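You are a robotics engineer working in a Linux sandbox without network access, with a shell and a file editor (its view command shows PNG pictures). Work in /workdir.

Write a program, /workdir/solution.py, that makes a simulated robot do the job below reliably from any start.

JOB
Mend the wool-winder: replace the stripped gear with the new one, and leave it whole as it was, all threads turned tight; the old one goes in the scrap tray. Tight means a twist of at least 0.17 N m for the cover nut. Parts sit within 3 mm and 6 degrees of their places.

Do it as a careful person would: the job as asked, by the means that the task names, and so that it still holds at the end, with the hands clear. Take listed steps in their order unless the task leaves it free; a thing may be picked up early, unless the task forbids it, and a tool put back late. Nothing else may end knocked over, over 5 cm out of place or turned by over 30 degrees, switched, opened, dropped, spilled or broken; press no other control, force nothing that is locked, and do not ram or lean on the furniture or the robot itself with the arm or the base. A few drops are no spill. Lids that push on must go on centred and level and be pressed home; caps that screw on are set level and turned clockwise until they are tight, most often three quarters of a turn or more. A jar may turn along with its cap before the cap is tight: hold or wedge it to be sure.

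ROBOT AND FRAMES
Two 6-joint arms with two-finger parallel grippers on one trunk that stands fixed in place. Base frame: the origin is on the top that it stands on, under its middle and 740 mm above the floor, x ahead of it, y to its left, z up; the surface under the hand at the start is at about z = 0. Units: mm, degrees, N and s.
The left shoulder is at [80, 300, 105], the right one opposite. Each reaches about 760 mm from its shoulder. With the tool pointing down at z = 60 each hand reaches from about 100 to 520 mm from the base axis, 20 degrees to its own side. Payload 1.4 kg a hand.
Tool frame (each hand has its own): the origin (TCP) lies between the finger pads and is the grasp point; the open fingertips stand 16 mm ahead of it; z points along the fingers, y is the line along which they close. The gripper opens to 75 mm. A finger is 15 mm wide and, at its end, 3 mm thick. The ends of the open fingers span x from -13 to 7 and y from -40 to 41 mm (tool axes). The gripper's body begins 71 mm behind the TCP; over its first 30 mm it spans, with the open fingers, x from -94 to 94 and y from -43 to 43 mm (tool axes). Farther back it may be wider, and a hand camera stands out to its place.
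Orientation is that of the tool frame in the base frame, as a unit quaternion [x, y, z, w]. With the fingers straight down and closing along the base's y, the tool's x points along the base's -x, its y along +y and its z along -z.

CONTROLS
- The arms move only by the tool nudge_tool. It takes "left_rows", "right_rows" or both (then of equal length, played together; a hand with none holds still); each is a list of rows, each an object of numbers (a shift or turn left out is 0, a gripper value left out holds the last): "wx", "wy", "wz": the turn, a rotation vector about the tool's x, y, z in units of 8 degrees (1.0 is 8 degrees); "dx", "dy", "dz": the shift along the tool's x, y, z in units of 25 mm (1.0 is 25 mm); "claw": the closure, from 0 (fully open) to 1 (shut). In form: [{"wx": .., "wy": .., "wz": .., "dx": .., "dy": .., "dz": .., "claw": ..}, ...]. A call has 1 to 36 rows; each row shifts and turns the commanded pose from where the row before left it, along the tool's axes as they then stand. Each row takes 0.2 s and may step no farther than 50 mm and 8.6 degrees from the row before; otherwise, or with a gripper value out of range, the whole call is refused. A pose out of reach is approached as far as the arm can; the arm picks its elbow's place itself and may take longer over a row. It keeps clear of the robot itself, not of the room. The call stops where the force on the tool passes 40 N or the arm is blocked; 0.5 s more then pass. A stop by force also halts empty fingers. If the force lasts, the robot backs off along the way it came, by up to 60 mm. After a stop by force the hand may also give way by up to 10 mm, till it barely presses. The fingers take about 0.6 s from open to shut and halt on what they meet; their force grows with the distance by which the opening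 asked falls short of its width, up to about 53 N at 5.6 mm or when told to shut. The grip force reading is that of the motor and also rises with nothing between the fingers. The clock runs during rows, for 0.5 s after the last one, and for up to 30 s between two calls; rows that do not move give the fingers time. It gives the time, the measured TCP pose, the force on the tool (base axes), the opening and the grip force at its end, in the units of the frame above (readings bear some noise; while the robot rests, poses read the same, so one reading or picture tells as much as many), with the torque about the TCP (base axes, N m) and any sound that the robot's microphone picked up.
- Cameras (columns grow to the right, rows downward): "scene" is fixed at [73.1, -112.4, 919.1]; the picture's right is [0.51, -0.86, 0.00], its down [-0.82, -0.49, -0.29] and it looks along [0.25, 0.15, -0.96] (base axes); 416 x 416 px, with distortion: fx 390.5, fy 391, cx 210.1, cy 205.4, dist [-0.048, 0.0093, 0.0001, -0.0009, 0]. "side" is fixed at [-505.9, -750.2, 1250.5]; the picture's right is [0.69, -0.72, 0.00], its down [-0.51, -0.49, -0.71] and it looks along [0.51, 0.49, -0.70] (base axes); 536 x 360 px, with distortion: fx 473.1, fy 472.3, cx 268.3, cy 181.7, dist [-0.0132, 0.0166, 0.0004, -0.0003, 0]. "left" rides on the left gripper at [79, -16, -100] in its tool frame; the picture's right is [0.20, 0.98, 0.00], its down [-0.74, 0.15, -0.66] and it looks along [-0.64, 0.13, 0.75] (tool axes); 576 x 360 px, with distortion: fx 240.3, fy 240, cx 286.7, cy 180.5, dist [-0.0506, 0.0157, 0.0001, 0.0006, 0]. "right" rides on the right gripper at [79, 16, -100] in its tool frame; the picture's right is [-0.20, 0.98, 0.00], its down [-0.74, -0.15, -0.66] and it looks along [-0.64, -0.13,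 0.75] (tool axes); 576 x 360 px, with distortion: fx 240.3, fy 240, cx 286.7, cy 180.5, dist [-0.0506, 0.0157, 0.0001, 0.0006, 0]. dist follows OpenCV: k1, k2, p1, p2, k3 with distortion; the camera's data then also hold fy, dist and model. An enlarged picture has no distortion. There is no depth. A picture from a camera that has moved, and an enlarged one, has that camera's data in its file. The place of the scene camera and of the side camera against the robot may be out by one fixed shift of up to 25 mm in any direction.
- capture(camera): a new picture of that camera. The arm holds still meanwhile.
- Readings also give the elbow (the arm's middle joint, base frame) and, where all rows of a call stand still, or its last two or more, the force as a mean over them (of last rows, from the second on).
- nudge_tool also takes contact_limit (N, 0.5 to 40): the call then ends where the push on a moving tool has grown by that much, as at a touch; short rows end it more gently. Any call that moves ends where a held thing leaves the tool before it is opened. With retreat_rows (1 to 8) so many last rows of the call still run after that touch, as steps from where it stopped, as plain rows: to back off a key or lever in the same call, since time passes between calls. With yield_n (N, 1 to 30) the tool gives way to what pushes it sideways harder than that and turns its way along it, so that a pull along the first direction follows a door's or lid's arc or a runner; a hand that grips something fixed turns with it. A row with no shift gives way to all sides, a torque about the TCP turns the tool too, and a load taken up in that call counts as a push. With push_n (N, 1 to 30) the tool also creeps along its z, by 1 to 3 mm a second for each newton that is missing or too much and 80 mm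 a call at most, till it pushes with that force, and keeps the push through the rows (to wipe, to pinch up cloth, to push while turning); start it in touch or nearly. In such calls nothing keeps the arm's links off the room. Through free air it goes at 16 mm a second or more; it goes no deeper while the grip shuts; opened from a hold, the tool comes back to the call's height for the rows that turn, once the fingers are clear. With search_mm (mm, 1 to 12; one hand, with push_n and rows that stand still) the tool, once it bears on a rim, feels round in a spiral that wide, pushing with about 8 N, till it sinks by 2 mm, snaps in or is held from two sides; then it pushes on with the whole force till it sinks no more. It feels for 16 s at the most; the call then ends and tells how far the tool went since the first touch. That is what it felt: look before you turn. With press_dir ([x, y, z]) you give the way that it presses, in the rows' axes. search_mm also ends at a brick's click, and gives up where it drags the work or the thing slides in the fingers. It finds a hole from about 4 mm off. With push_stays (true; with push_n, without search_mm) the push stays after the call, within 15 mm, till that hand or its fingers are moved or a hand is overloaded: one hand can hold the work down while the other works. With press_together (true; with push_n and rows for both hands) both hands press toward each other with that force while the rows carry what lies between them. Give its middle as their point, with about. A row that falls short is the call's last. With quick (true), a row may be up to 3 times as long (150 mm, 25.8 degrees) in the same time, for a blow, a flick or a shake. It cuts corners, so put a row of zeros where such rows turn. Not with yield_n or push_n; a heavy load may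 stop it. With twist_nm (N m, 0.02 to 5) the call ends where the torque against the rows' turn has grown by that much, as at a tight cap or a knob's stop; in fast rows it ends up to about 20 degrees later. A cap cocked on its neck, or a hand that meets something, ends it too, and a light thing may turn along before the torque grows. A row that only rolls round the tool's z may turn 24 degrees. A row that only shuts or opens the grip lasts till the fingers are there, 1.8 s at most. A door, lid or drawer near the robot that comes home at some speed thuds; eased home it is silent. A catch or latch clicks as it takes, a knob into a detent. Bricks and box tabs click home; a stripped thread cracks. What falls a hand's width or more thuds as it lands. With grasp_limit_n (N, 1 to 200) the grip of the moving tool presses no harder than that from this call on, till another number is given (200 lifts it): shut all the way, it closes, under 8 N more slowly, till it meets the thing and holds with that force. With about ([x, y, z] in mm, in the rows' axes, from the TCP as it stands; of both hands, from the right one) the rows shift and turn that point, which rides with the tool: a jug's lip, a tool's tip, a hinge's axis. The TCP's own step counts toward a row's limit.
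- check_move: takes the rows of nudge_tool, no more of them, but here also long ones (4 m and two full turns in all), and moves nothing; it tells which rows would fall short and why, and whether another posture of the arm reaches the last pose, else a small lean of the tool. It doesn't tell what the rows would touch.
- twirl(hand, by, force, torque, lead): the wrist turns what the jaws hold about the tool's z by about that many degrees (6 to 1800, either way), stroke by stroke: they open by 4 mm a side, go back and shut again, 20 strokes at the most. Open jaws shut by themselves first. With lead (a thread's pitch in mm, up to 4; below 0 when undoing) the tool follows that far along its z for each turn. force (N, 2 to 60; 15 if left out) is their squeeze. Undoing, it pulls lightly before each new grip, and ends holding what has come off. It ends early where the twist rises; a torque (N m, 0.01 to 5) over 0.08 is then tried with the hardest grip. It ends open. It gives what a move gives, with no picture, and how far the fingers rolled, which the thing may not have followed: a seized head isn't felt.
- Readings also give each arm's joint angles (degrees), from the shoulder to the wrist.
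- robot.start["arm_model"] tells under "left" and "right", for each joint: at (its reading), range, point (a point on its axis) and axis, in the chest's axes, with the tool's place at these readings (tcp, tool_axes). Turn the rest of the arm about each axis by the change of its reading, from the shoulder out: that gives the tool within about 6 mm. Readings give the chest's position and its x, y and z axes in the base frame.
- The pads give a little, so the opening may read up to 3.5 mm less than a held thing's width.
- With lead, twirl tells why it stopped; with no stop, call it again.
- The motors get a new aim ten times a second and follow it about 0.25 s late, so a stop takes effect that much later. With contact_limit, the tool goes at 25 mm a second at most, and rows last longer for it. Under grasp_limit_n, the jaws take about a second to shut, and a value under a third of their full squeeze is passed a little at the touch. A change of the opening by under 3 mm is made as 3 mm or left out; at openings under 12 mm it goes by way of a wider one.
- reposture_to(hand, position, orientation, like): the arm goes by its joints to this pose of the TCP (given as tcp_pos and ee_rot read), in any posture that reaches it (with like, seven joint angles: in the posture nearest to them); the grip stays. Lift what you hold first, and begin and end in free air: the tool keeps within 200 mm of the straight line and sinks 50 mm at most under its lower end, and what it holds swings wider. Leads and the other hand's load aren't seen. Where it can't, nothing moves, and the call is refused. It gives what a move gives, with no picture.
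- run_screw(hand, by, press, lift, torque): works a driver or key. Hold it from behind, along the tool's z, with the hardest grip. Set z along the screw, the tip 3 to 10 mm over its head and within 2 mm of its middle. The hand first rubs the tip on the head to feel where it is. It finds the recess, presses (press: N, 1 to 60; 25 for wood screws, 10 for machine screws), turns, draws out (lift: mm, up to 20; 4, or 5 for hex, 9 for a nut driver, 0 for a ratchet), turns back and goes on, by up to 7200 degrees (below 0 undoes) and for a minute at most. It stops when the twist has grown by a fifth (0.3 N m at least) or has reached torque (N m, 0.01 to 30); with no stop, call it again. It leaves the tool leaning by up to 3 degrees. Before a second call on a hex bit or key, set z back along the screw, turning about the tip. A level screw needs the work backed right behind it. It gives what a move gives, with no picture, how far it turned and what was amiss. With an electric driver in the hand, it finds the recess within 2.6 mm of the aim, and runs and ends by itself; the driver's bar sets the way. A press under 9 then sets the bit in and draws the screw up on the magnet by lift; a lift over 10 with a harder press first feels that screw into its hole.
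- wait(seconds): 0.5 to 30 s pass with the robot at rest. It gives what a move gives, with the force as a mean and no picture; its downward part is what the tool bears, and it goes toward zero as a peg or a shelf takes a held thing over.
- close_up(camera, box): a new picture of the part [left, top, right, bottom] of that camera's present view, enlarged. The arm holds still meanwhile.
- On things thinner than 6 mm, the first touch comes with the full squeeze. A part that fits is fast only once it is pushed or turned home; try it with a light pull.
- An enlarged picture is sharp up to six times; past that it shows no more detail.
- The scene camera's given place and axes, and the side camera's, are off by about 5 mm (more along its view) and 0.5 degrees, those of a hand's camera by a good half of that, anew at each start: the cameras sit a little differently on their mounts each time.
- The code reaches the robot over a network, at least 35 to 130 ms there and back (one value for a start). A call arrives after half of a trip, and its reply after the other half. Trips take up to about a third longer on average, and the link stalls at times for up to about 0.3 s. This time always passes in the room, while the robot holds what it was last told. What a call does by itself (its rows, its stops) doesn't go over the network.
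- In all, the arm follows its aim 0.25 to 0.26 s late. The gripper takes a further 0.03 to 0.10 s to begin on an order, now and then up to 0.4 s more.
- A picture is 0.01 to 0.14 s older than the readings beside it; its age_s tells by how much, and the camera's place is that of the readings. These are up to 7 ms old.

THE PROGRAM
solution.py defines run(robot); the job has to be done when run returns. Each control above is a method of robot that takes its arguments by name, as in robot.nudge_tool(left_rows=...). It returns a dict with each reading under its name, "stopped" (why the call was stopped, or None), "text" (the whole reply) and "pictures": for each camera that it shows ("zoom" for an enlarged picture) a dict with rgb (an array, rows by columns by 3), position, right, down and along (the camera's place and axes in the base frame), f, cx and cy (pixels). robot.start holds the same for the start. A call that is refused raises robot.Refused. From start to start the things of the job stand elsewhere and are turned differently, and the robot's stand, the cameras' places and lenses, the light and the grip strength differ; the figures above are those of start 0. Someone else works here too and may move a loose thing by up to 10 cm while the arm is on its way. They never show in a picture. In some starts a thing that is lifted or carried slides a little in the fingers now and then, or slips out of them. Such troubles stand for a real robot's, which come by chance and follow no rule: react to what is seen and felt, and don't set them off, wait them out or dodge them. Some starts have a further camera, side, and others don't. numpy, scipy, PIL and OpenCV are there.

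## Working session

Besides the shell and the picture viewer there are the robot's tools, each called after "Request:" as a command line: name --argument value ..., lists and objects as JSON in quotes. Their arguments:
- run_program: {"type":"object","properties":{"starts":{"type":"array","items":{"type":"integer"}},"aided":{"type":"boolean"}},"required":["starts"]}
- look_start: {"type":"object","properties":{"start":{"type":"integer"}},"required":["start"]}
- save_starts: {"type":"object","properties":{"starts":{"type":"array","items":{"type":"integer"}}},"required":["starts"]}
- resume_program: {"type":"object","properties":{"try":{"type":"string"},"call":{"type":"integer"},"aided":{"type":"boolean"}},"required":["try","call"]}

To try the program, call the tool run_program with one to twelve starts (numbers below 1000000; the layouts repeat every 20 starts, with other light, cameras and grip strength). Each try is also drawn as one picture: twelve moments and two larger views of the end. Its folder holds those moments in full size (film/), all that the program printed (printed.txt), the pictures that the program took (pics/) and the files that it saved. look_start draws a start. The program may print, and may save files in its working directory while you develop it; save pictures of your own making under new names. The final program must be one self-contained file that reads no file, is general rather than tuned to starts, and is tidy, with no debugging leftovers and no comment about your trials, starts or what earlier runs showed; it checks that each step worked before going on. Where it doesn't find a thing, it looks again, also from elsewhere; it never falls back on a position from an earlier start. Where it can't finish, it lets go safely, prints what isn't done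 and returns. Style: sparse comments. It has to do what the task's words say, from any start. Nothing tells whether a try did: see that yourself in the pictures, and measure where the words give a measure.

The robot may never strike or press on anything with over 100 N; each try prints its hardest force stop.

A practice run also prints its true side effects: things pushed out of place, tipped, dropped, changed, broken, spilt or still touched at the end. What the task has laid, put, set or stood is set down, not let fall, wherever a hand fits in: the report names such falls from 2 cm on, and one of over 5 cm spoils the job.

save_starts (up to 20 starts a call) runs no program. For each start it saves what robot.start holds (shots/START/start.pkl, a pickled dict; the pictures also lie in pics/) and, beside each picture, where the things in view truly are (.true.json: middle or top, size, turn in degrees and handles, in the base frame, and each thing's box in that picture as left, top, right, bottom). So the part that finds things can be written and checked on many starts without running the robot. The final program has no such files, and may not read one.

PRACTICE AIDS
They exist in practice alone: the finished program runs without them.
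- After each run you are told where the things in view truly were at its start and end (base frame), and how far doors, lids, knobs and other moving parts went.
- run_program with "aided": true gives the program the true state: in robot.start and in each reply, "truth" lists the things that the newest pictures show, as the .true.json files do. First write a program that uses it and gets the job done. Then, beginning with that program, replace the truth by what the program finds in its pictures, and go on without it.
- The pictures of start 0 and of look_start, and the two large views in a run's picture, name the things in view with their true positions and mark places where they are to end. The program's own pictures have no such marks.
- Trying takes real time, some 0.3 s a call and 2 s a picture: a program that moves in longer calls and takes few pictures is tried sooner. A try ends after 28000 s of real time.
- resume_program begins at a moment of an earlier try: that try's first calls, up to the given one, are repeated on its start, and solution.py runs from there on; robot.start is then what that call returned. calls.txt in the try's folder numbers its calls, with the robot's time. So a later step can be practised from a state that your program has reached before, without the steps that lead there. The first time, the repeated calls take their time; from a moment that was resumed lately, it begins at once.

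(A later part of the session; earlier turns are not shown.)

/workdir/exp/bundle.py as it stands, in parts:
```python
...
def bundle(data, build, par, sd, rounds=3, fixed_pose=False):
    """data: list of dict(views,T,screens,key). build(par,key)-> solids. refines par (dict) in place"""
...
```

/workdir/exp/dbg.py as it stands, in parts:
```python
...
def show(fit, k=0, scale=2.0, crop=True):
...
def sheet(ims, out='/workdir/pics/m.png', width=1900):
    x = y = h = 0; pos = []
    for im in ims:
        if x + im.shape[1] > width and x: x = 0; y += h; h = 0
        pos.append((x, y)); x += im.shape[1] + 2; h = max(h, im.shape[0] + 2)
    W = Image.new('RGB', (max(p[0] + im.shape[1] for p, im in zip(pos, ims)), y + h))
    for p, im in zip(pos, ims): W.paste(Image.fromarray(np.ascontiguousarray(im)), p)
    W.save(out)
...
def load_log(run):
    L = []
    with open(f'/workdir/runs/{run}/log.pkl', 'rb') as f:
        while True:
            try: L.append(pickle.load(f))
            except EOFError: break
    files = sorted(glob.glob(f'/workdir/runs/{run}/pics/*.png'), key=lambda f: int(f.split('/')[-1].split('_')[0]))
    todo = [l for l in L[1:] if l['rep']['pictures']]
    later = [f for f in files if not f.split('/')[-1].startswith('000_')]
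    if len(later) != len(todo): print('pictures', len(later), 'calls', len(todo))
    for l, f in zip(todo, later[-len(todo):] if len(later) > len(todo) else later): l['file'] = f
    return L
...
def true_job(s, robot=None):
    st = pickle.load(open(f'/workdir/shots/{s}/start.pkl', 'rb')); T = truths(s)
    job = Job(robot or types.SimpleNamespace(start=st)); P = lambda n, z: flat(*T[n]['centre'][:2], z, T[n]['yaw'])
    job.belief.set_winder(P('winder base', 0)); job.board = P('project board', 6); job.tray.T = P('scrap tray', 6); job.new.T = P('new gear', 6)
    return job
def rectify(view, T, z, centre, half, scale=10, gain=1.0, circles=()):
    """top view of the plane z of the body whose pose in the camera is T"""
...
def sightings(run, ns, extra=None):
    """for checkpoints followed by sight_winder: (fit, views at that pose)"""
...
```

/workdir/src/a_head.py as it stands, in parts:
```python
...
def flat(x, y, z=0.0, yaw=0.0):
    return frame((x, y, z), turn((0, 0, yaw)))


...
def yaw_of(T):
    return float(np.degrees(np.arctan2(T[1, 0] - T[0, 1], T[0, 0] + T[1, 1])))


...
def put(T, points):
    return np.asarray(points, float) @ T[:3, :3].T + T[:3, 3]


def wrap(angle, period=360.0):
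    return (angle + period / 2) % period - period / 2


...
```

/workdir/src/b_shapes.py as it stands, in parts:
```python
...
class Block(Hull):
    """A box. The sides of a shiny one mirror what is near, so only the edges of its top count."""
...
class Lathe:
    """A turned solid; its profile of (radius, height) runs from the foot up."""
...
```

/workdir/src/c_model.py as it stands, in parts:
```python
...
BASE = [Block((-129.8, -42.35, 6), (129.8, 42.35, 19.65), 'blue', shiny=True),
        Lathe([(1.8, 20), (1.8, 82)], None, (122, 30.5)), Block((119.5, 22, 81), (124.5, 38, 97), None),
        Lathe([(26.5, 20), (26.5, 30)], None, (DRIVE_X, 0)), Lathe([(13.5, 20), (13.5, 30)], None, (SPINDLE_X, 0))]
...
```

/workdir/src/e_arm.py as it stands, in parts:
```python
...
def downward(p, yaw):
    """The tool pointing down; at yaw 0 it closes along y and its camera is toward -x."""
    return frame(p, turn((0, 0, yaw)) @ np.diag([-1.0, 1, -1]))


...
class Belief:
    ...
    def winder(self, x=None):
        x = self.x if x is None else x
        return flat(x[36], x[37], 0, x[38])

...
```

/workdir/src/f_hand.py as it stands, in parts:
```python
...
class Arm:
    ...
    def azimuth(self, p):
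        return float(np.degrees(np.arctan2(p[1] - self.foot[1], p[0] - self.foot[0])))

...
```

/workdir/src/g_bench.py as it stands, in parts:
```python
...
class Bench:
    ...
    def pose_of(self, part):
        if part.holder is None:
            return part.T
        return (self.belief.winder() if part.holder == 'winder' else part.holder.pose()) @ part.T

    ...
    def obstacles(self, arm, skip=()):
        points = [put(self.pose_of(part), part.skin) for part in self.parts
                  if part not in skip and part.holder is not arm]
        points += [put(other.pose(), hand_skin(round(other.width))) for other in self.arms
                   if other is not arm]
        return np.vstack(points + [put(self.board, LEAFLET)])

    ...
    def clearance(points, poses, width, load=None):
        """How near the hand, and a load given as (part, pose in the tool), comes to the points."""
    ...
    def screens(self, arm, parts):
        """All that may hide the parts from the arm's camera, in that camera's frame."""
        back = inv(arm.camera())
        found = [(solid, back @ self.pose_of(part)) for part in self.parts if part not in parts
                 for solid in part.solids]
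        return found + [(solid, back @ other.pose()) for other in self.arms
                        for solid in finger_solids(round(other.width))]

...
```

View /workdir/pics/m.png

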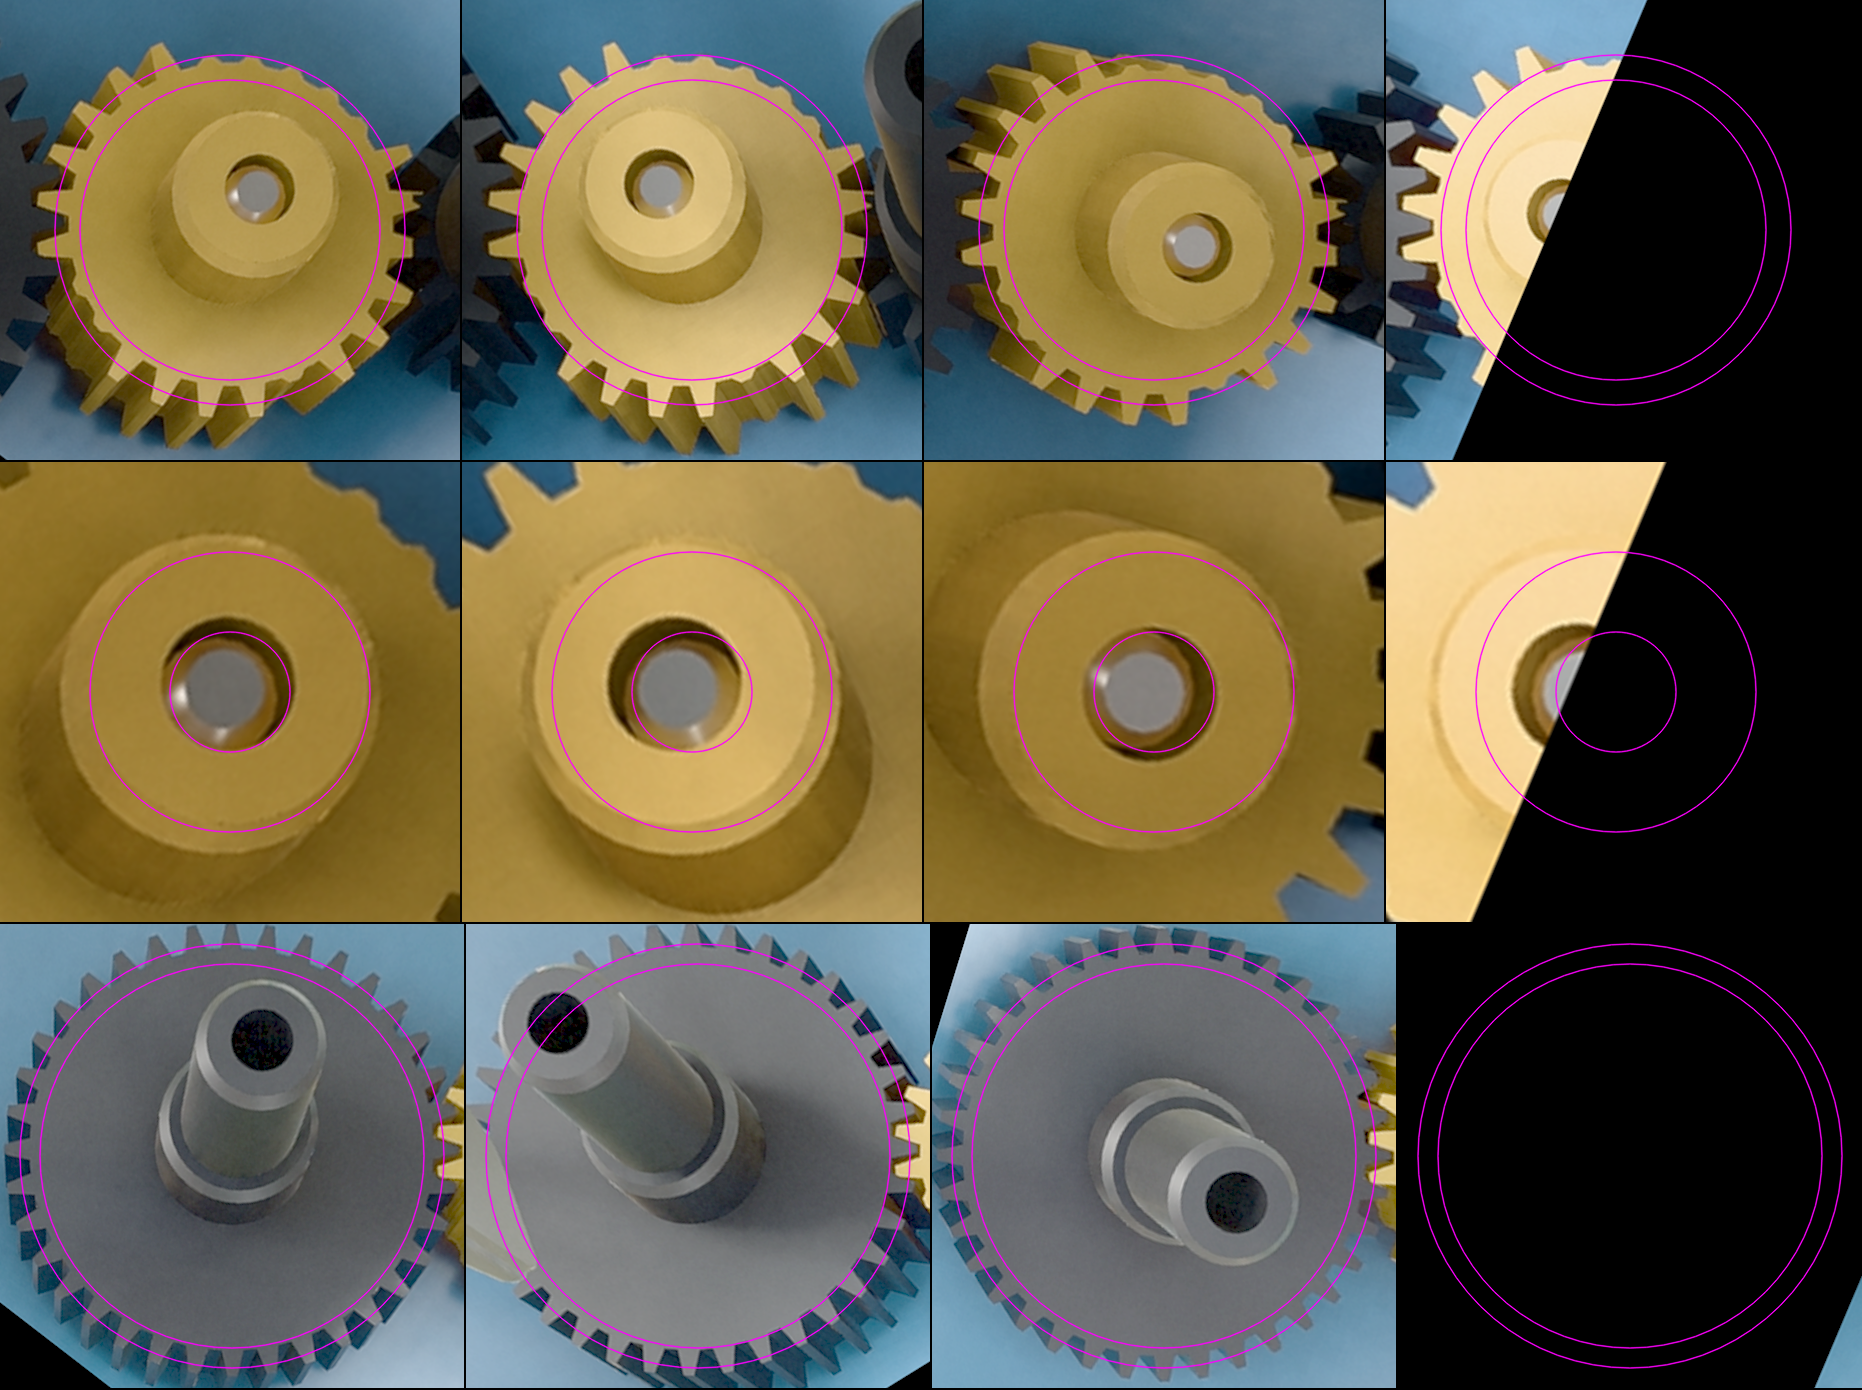

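```bash
cd /workdir && cat exp/bundle.py
cat > /tmp/a.py <<'E'
exec(open('/workdir/exp/dbg.py').read())
S = sightings('010_start0', (545, 553, 561, 569, 576, 584, 590)); fits = pickle.load(open('/tmp/fits.pkl', 'rb'))
ims = []
for k in (0, 1, 2, 4):
    ims.append(rectify(S[k][1][6], fits[k], 30, (22.5, 0), 19, 12, 2.2, (10.2, 13.2)))
for k, v, x, z in ((5, 4, -106, 39), (6, -1, 76, 39), (5, 4, -106, 52), (6, -1, 76, 52)):
    ims.append(rectify(S[k][1][v], fits[k], z, (x, 0), 11.5, 20, 1.0, (2, 3, 7)))
for f in ('579_left', '580_zoom', '581_zoom', '590_zoom'):
    ims.append(cv2.resize(np.array(Image.open(f'runs/010_start0/pics/{f}.png').convert('RGB')), None, fx=.8, fy=.8))
sheet(ims)
E
python3 /tmp/a.py | tail -1
```

```text
from scipy.spatial import cKDTree
def bundle(data, build, par, sd, rounds=3, fixed_pose=False):
    """data: list of dict(views,T,screens,key). build(par,key)-> solids. refines par (dict) in place"""
    names = [n for n in par if sd.get(n, sd['*']) > 0]; p0 = dict(par)
    for it in range(rounds):
        H = np.diag([1 / sd.get(n, sd['*']) ** 2 for n in names]); g = -H @ np.array([par[n] - p0[n] for n in names]); ms = []
        for d in data:
            sol = build(par, d['key'])
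            f = Fit(d['views'], sol, d['T'], d.get('sigma', [3, 3, 3, 3, 3, 3]), d['screens'], d.get('centre', (0, 0, 30)), (2.5, 1.2) if it < rounds - 1 else (1.2, 0.8))
            d['T'] = f.T; d['fit'] = f; ms.append(f.match)
            pert = [build({**par, n: par[n] + 0.05}, d['key']) for n in names]
            Js, rs, ws = [], [], []
            for p in f.probes:
                gap, trust, sg = p.weigh(f.T, 0.5 if it < rounds - 1 else 0.25)
                J = np.zeros((len(gap), 6 + len(names)))
                for a, e in enumerate(np.eye(6)): J[:, a] = (p.shift(f.T @ twist(0.01 * e)) - p.shift(f.T)) / 0.01
                def dense(s, S):
                    r = s.edges(inv(f.T @ S)[:3, 3], 0.25); return put(S, r[:, :3]), r[:, 10], r[:, 3:6] @ S[:3, :3].T
                def near(s, S, m):
                    Q, ids, tan = dense(s, S); P = p.rows[m, :3]
                    if not len(Q): return P
                    j = cKDTree(np.c_[Q, ids * 50]).query(np.c_[P, p.rows[m, 10] * 50])[1]
                    D = Q[j] - P; D -= (D * tan[j]).sum(1)[:, None] * tan[j]
                    D[norm(D, axis=1) > 0.3] = 0
                    return P + D
                for k, (s, S) in enumerate(sol):
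                    m = p.rows[:, 11] == k
                    if not m.any(): continue
                    u0 = None
                    for a, ps in enumerate(pert):
                        s2, S2 = ps[k]
                        if np.allclose(S, S2) and np.allclose(s.points, s2.points) and getattr(s, 'rounding', 0) == getattr(s2, 'rounding', 0): continue
                        if u0 is None: u0 = p.view.project(put(f.T, near(s, S, m)))
                        J[m, 6 + a] = ((p.view.project(put(f.T, near(s2, S2, m))) - u0) * p.normal[m]).sum(1) / 0.05
                Js.append(J); rs.append(gap); ws.append(0.3 * trust / sg ** 2)
            J = np.vstack(Js); r = np.concatenate(rs); w = np.concatenate(ws)
            A = (J.T * w) @ J; bb = (J.T * w) @ r; A[:6, :6] += np.diag(1 / np.array(d.get('sigma', [3] * 6)) ** 2.)
            K = A[6:, :6] @ inv(A[:6, :6]); H += A[6:, 6:] - K @ A[:6, 6:]; g += bb[6:] - K @ bb[:6]
        step = np.linalg.solve(H, g) * (1.3 if it < rounds - 1 else 1)
        for n, s in zip(names, step): par[n] += s
        print('match %.3f' % np.mean(ms), 'step %.2f' % np.abs(step).max())
    print(' '.join('%s=%.2f(%.2f)' % (n, par[n], s) for n, s in zip(names, np.sqrt(np.diag(inv(H))))))
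pictures 69 calls 68
```

View /workdir/pics/m.png

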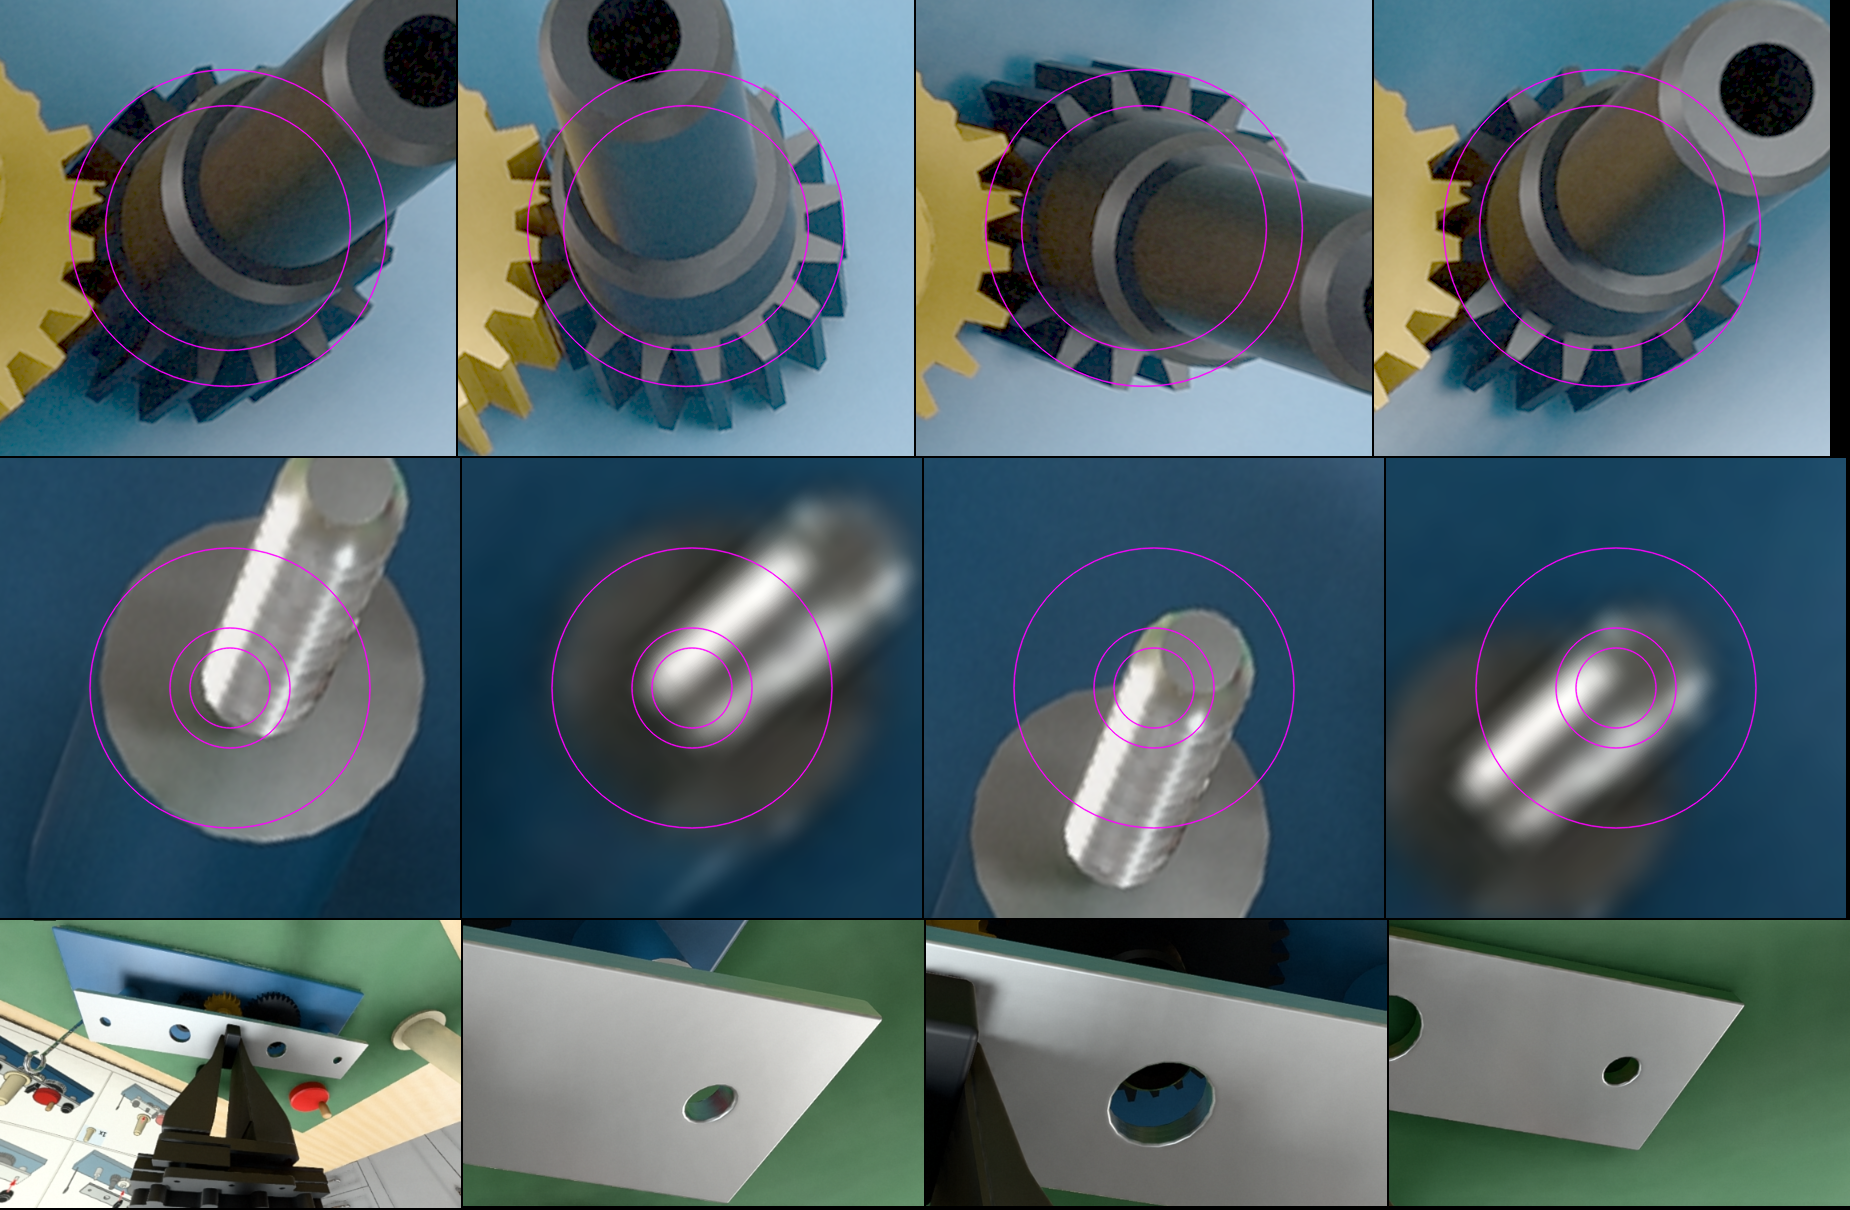

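```bash
cd /workdir && sed -i "s/    if len(later) != len(todo): print('pictures', len(later), 'calls', len(todo))/    if not 0 <= len(later) - len(todo) <= 1: print('pictures', len(later), 'calls', len(todo))/" exp/dbg.py && cat > /tmp/a.py <<'E'
exec(open('/workdir/exp/dbg.py').read()); exec(open('/workdir/exp/bundle.py').read())
S = sightings('010_start0', (545, 553, 561, 569, 576, 584, 590)); fits = pickle.load(open('/tmp/fits.pkl', 'rb'))
I = np.eye(4)
def build(p, key):
    s = [Block((-p['hx'], -p['hy'], 6), (p['hx'], p['hy'], 19.65), 'blue', shiny=True)] + BASE[1:3]
    s += [Lathe([(p['dr'], 20.3), (p['dr'], 30.3)], None, (p['dx'], 0)), Lathe([(13.2, 20.3), (13.2, 30.3)], None, (p['sx'], 0))]
    for x in ('dx', 'sx'):
        s += [Lathe([(9, 30.3), (9, 37), (8, 38)], None, (p[x], 0))]
        s += [Lathe([(p['hr'], 38), (p['hr'], p['hz']), (p['hr'] - 1, p['hz'] + 1)], 'black', (p[x], 0), False)]
    for x in ('x0', 'x1'):
        s += [Lathe([(8, 20), (8, 38)], None, (p[x], p['y' + x[1]])), Lathe([(p['pr'], p['pz'] - .1), (p['pr'], p['pz'])], 'metal', (p[x], p['y' + x[1]]), False)]
        s += [Lathe([(p['sr'], p['pz']), (p['sr'], p['sz'] - 1), (p['sr'] - 1, p['sz'])], 'metal', (p[x], p['y' + x[1]]), False)]
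    s += [Lathe([(19.2, 20.3), (19.2, 30.3)], None, (p['ix'], 0)), Lathe([(p['ir'], 30.3), (p['ir'], p['iz'] - .8), (p['ir'] - .8, p['iz'])], 'yellow', (p['ix'], 0))]
    return [(a, I) for a in s]
par = dict(hx=129.8, hy=42.35, dr=28.3, dx=-52.5, sx=22.5, hr=7, hz=55, x0=-105, x1=76, y0=0, y1=0, pr=8, pz=39.3, sr=3, sz=54, ix=-7.5, ir=8, iz=38.3)
data = [dict(views=v, T=T, screens=job.screens(job.left, [job.base, job.old]), key=0) for (job, v), T in zip(S, fits)]
bundle(data, build, par, {'*': 2, 'hx': 0, 'dr': 0}, 5)
ims = [show(data[k]['fit'], v, 1.1, False) for k, v in ((0, 4), (0, 5), (0, 6), (1, 3), (2, 1), (5, 4), (5, 1), (6, 1), (6, 2))]
sheet(ims, width=1910)
E
python3 /tmp/a.py
```

```text
match 0.771 step 0.82
match 0.787 step 0.53
match 0.794 step 0.21
match 0.795 step 0.06
match 0.794 step 0.16
hy=42.42(0.03) dx=-52.06(0.09) sx=22.82(0.10) hr=6.92(0.01) hz=55.49(0.08) x0=-106.20(0.07) x1=75.98(0.09) y0=-0.14(0.05) y1=-0.01(0.05) pr=7.99(0.03) pz=39.77(0.09) sr=2.80(0.03) sz=54.50(0.16) ix=-7.20(0.09) ir=7.95(0.01) iz=37.95(0.06)
```

View /workdir/pics/m.png

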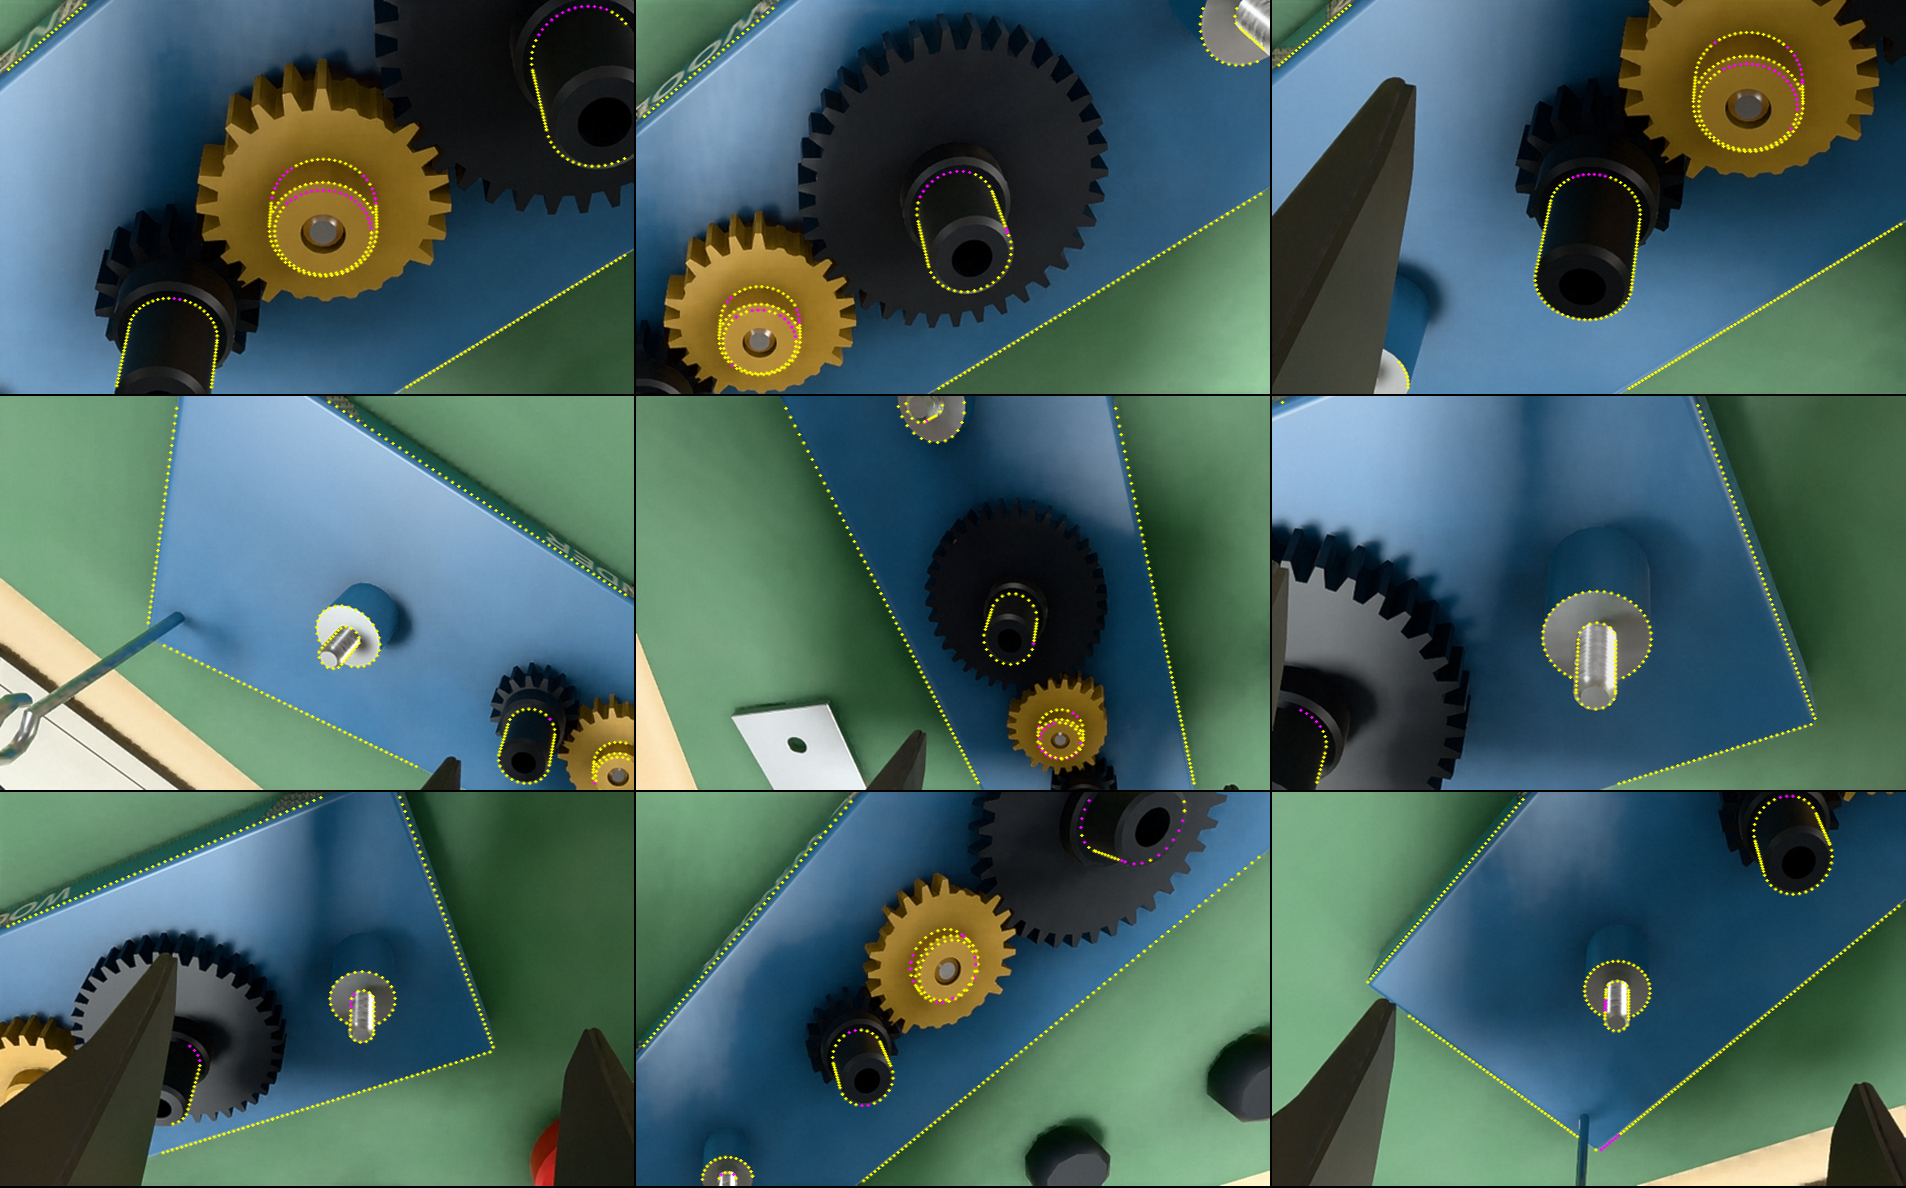

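```bash
cd /workdir && ls -l --time-style=full-iso runs/010_start0 | head -8 | cut -c30-; for s in 0 12 19; do grep -e "^range" -e "nut in hand" runs/009_start$s/dev.txt; grep -B14 "nut in hand" runs/009_start$s/dev.txt | grep -e stroke -e try | cut -c1-120; done
cat > /tmp/a.py <<'E'
exec(open('/workdir/exp/dbg.py').read())
job = true_job(0); job.cone.holder = job.wheel.holder = None; job.cone.T = job.wheel.T = flat(0, 0, -999)
nut = job.nuts[1]; W = job.belief.winder(); pts = job.obstacles(job.left, [nut])
for dz, w in ((21, 34), (24, 34), (24, 31), (26, 31), (28, 31)):
    p = put(job.pose_of(nut), (0, 0, dz))
    print(dz, w, ' '.join('%2.0f' % job.clearance(pts, [downward(p, yaw_of(W) + a)], w) for a in range(-180, 180, 10)))
print([round(wrap(true_job(s).left.azimuth(true_job(s).pose_of(nut)[:3, 3]) - yaw_of(true_job(s).belief.winder()))) for s in range(20)])
E
python3 /tmp/a.py
```

```text
109 1970-01-01 00:00:00.000000000 +0000 calls.txt
358 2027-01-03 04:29:58.840310189 +0000 ck_0516.pkl
047 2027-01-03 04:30:21.204309185 +0000 ck_0527.pkl
354 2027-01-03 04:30:35.636308536 +0000 ck_0537.pkl
354 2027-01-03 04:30:41.836308258 +0000 ck_0545.pkl
354 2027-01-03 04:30:49.980307892 +0000 ck_0553.pkl
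354 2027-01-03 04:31:01.100307393 +0000 ck_0561.pkl
range -128.92254126170974 111.07745873829028
== checkpoint 215 nut in hand t=347
range 18.60136379508718 82.60136379508718
== checkpoint 500 nut in hand t=693
   try [ 1.9  -1.16  2.32] [0.21 0.44 0.33] [-0.7 -1.2 -7.3]
stroke 9 turns 6.67 [-0.42  0.54 -0.73] [-0.03 -0.03 -0.22] [0.6 0.5 0.1] [ 0.04 -0.01 -0.03] 23.6 36 s
   try [ 1.89 -1.16  2.32] [0.3  0.05 0.76] [0.9 0.3 0.2]
stroke 10 turns 7.33 [0.17 0.82 0.98] [-0.16 -0.22 -0.06] [ 0.2  0.8 -0.5] [ 0.02  0.01 -0.01] 23.9 31 s
   try [ 1.89 -1.16  2.32] [-0.1   0.21  1.83] [-0.5  0.6 -0.4]
   try [ 1.16 -1.94  3.63] [0.41 0.81 1.71] [ 0.3 -0.9 -4. ]
stroke 32 turns 5.87 [ 0.17  0.   -0.24] [-0.04  0.04 -0.06] [-0.7  0.8  0.8] [-0.13 -0.32  0.  ] 23.6 8 s
   try [ 1.16 -1.94  3.63] [ 0.05 -0.31  0.31] [-0.6 -0.7 -7.9]
stroke 33 turns 6.04 [ 0.35  0.73 -0.1 ] [ 0.21  0.12 -0.46] [-1.   1.4  0. ] [-0.01 -0.08 -0.05] 23.6 8 s
   try [ 1.16 -1.94  3.63] [-0.05 -0.58  2.25] [ 0.   0.2 -0.4]
range -121.14342422496287 118.85657577503713
== checkpoint 207 nut in hand t=325
range -6.5489231963494134 81.45107680365058
== checkpoint 429 nut in hand t=615
   try [ 2.09 -0.92  2.61] [-0.01  0.84  0.86] [ 1.  -0.5 -4. ]
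stroke 8 turns 6.00 [-0.63  0.87 -0.29] [ 0.34  0.26 -0.63] [-0.8 -0.8 -0.6] [ 0.16 -0.36 -0.03] 23.4 36 s
   try [ 2.08 -0.92  2.61] [-0.61  1.37  0.48] [ 3.  -0.1 -6.3]
stroke 9 turns 6.67 [-0.41  0.57  0.54] [ 0.13  0.12 -0.06] [-0.8  0.4  0.2] [ 0.   -0.01 -0.04] 23.8 36 s
   try [ 2.08 -0.92  2.61] [-0.05 -0.05  1.73] [-1.   0.9 -1.1]
   try [ 1.13 -1.95  3.19] [ 0.   -1.52 -0.38] [ 2.2 -1.7 -6.7]
stroke 24 turns 6.11 [-0.19 -0.61 -0.79] [-0.08  0.02 -0.37] [-1.3  0.3 -0.6] [ 0.03  0.   -0.01] 23.8 12 s
   try [ 1.13 -1.95  3.19] [ 0.4  -1.45  1.49] [ 0.5 -1.4  0.9]
stroke 25 turns 6.36 [-0.18 -0.73  0.58] [ 0.16  0.08 -0.3 ] [1.4 0.1 0.6] [-0.03 -0.02 -0.02] 23.8 11 s
   try [ 1.13 -1.95  3.19] [ 0.58 -0.96  2.57] [-1.3 -0.2 -0.5]
range -146.03683314666685 85.96316685333314
== checkpoint 196 nut in hand t=313
range -7.8266799450980855 64.17332005490192
== checkpoint 477 nut in hand t=658
   try [ 1.29 -1.85  3.08] [0.2  0.82 0.72] [ 0.6 -0.3  0.1]
stroke 8 turns 5.80 [-0.07  0.1   0.98] [ 0.37 -0.25 -0.51] [ 2.7 -1.8  1.2] [ 0.1   0.01 -0.06] 23.1 42 s
   try [ 1.29 -1.84  3.09] [1.19 1.12 1.28] [ 0.  -1.4 -1.8]
stroke 9 turns 6.44 [0.09 1.   0.13] [ 0.21 -0.08 -0.36] [ 1.3 -0.5  0.3] [ 0.01 -0.02 -0.03] 23.7 32 s
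   try [ 1.28 -1.84  3.09] [ 0.1  -0.11  3.59] [ 1.7  0.3 -0.7]
   try [ 0.4  -2.16  4.57] [0.12 0.1  1.2 ] [ -2.    0.6 -10.4]
stroke 29 turns 6.00 [0.11 0.2  0.62] [ 0.23  0.15 -0.51] [-3.5  3.  -1.7] [-0.24 -0.44  0.  ] 23.7 10 s
   try [ 0.4  -2.16  4.58] [-0.06 -0.29  2.  ] [ 1.5 -1.9 -0.2]
stroke 30 turns 6.20 [-0.56  0.02 -0.29] [ 0.17  0.23 -0.04] [ 2.1 -0.5  3.2] [-0.04 -0.03 -0.06] 23.4 9 s
   try [ 0.4  -2.16  4.58] [ 0.22 -1.59  3.46] [ 1.6 -1.6  1.1]
21 34  5  5  5  5  5  5  5  5  5  5  5  5  5  5  5  5  3 -2  1  4  5  5  5  2 -1 -1  3  5  5  5  5  5  5  5  5  5
24 34  8  8  8  8  8  8  8  8  8  8  8  8  8  8  8  8  4  0  3  6  8  8  6  4  1  1  4  8  8  8  8  8  8  8  8  8
24 31  8  8  8  8  8  8  8  8  8  8  8  8  8  8  8  8  5  0  3  6  8  8  6  4  1  1  5  8  8  8  8  8  8  8  8  8
26 31 10 10 10 10 10 10 10 10 10 10 10 10 10 10 10 10  6  2  4  7  9 10  8  6  3  3  6 10 10 10 10 10 10 10 10 10
28 31 12 12 12 12 12 12 12 12 12 11 12 12 12 12 12 12  7  3  6  9 10 12  9  7  4  4  7 11 12 12 12 12 12 12 12 12
[32, 87, 50, 39, 21, 22, 10, 23, 31, 53, 18, 78, 55, 44, 70, 29, 27, 49, 75, 41]
```

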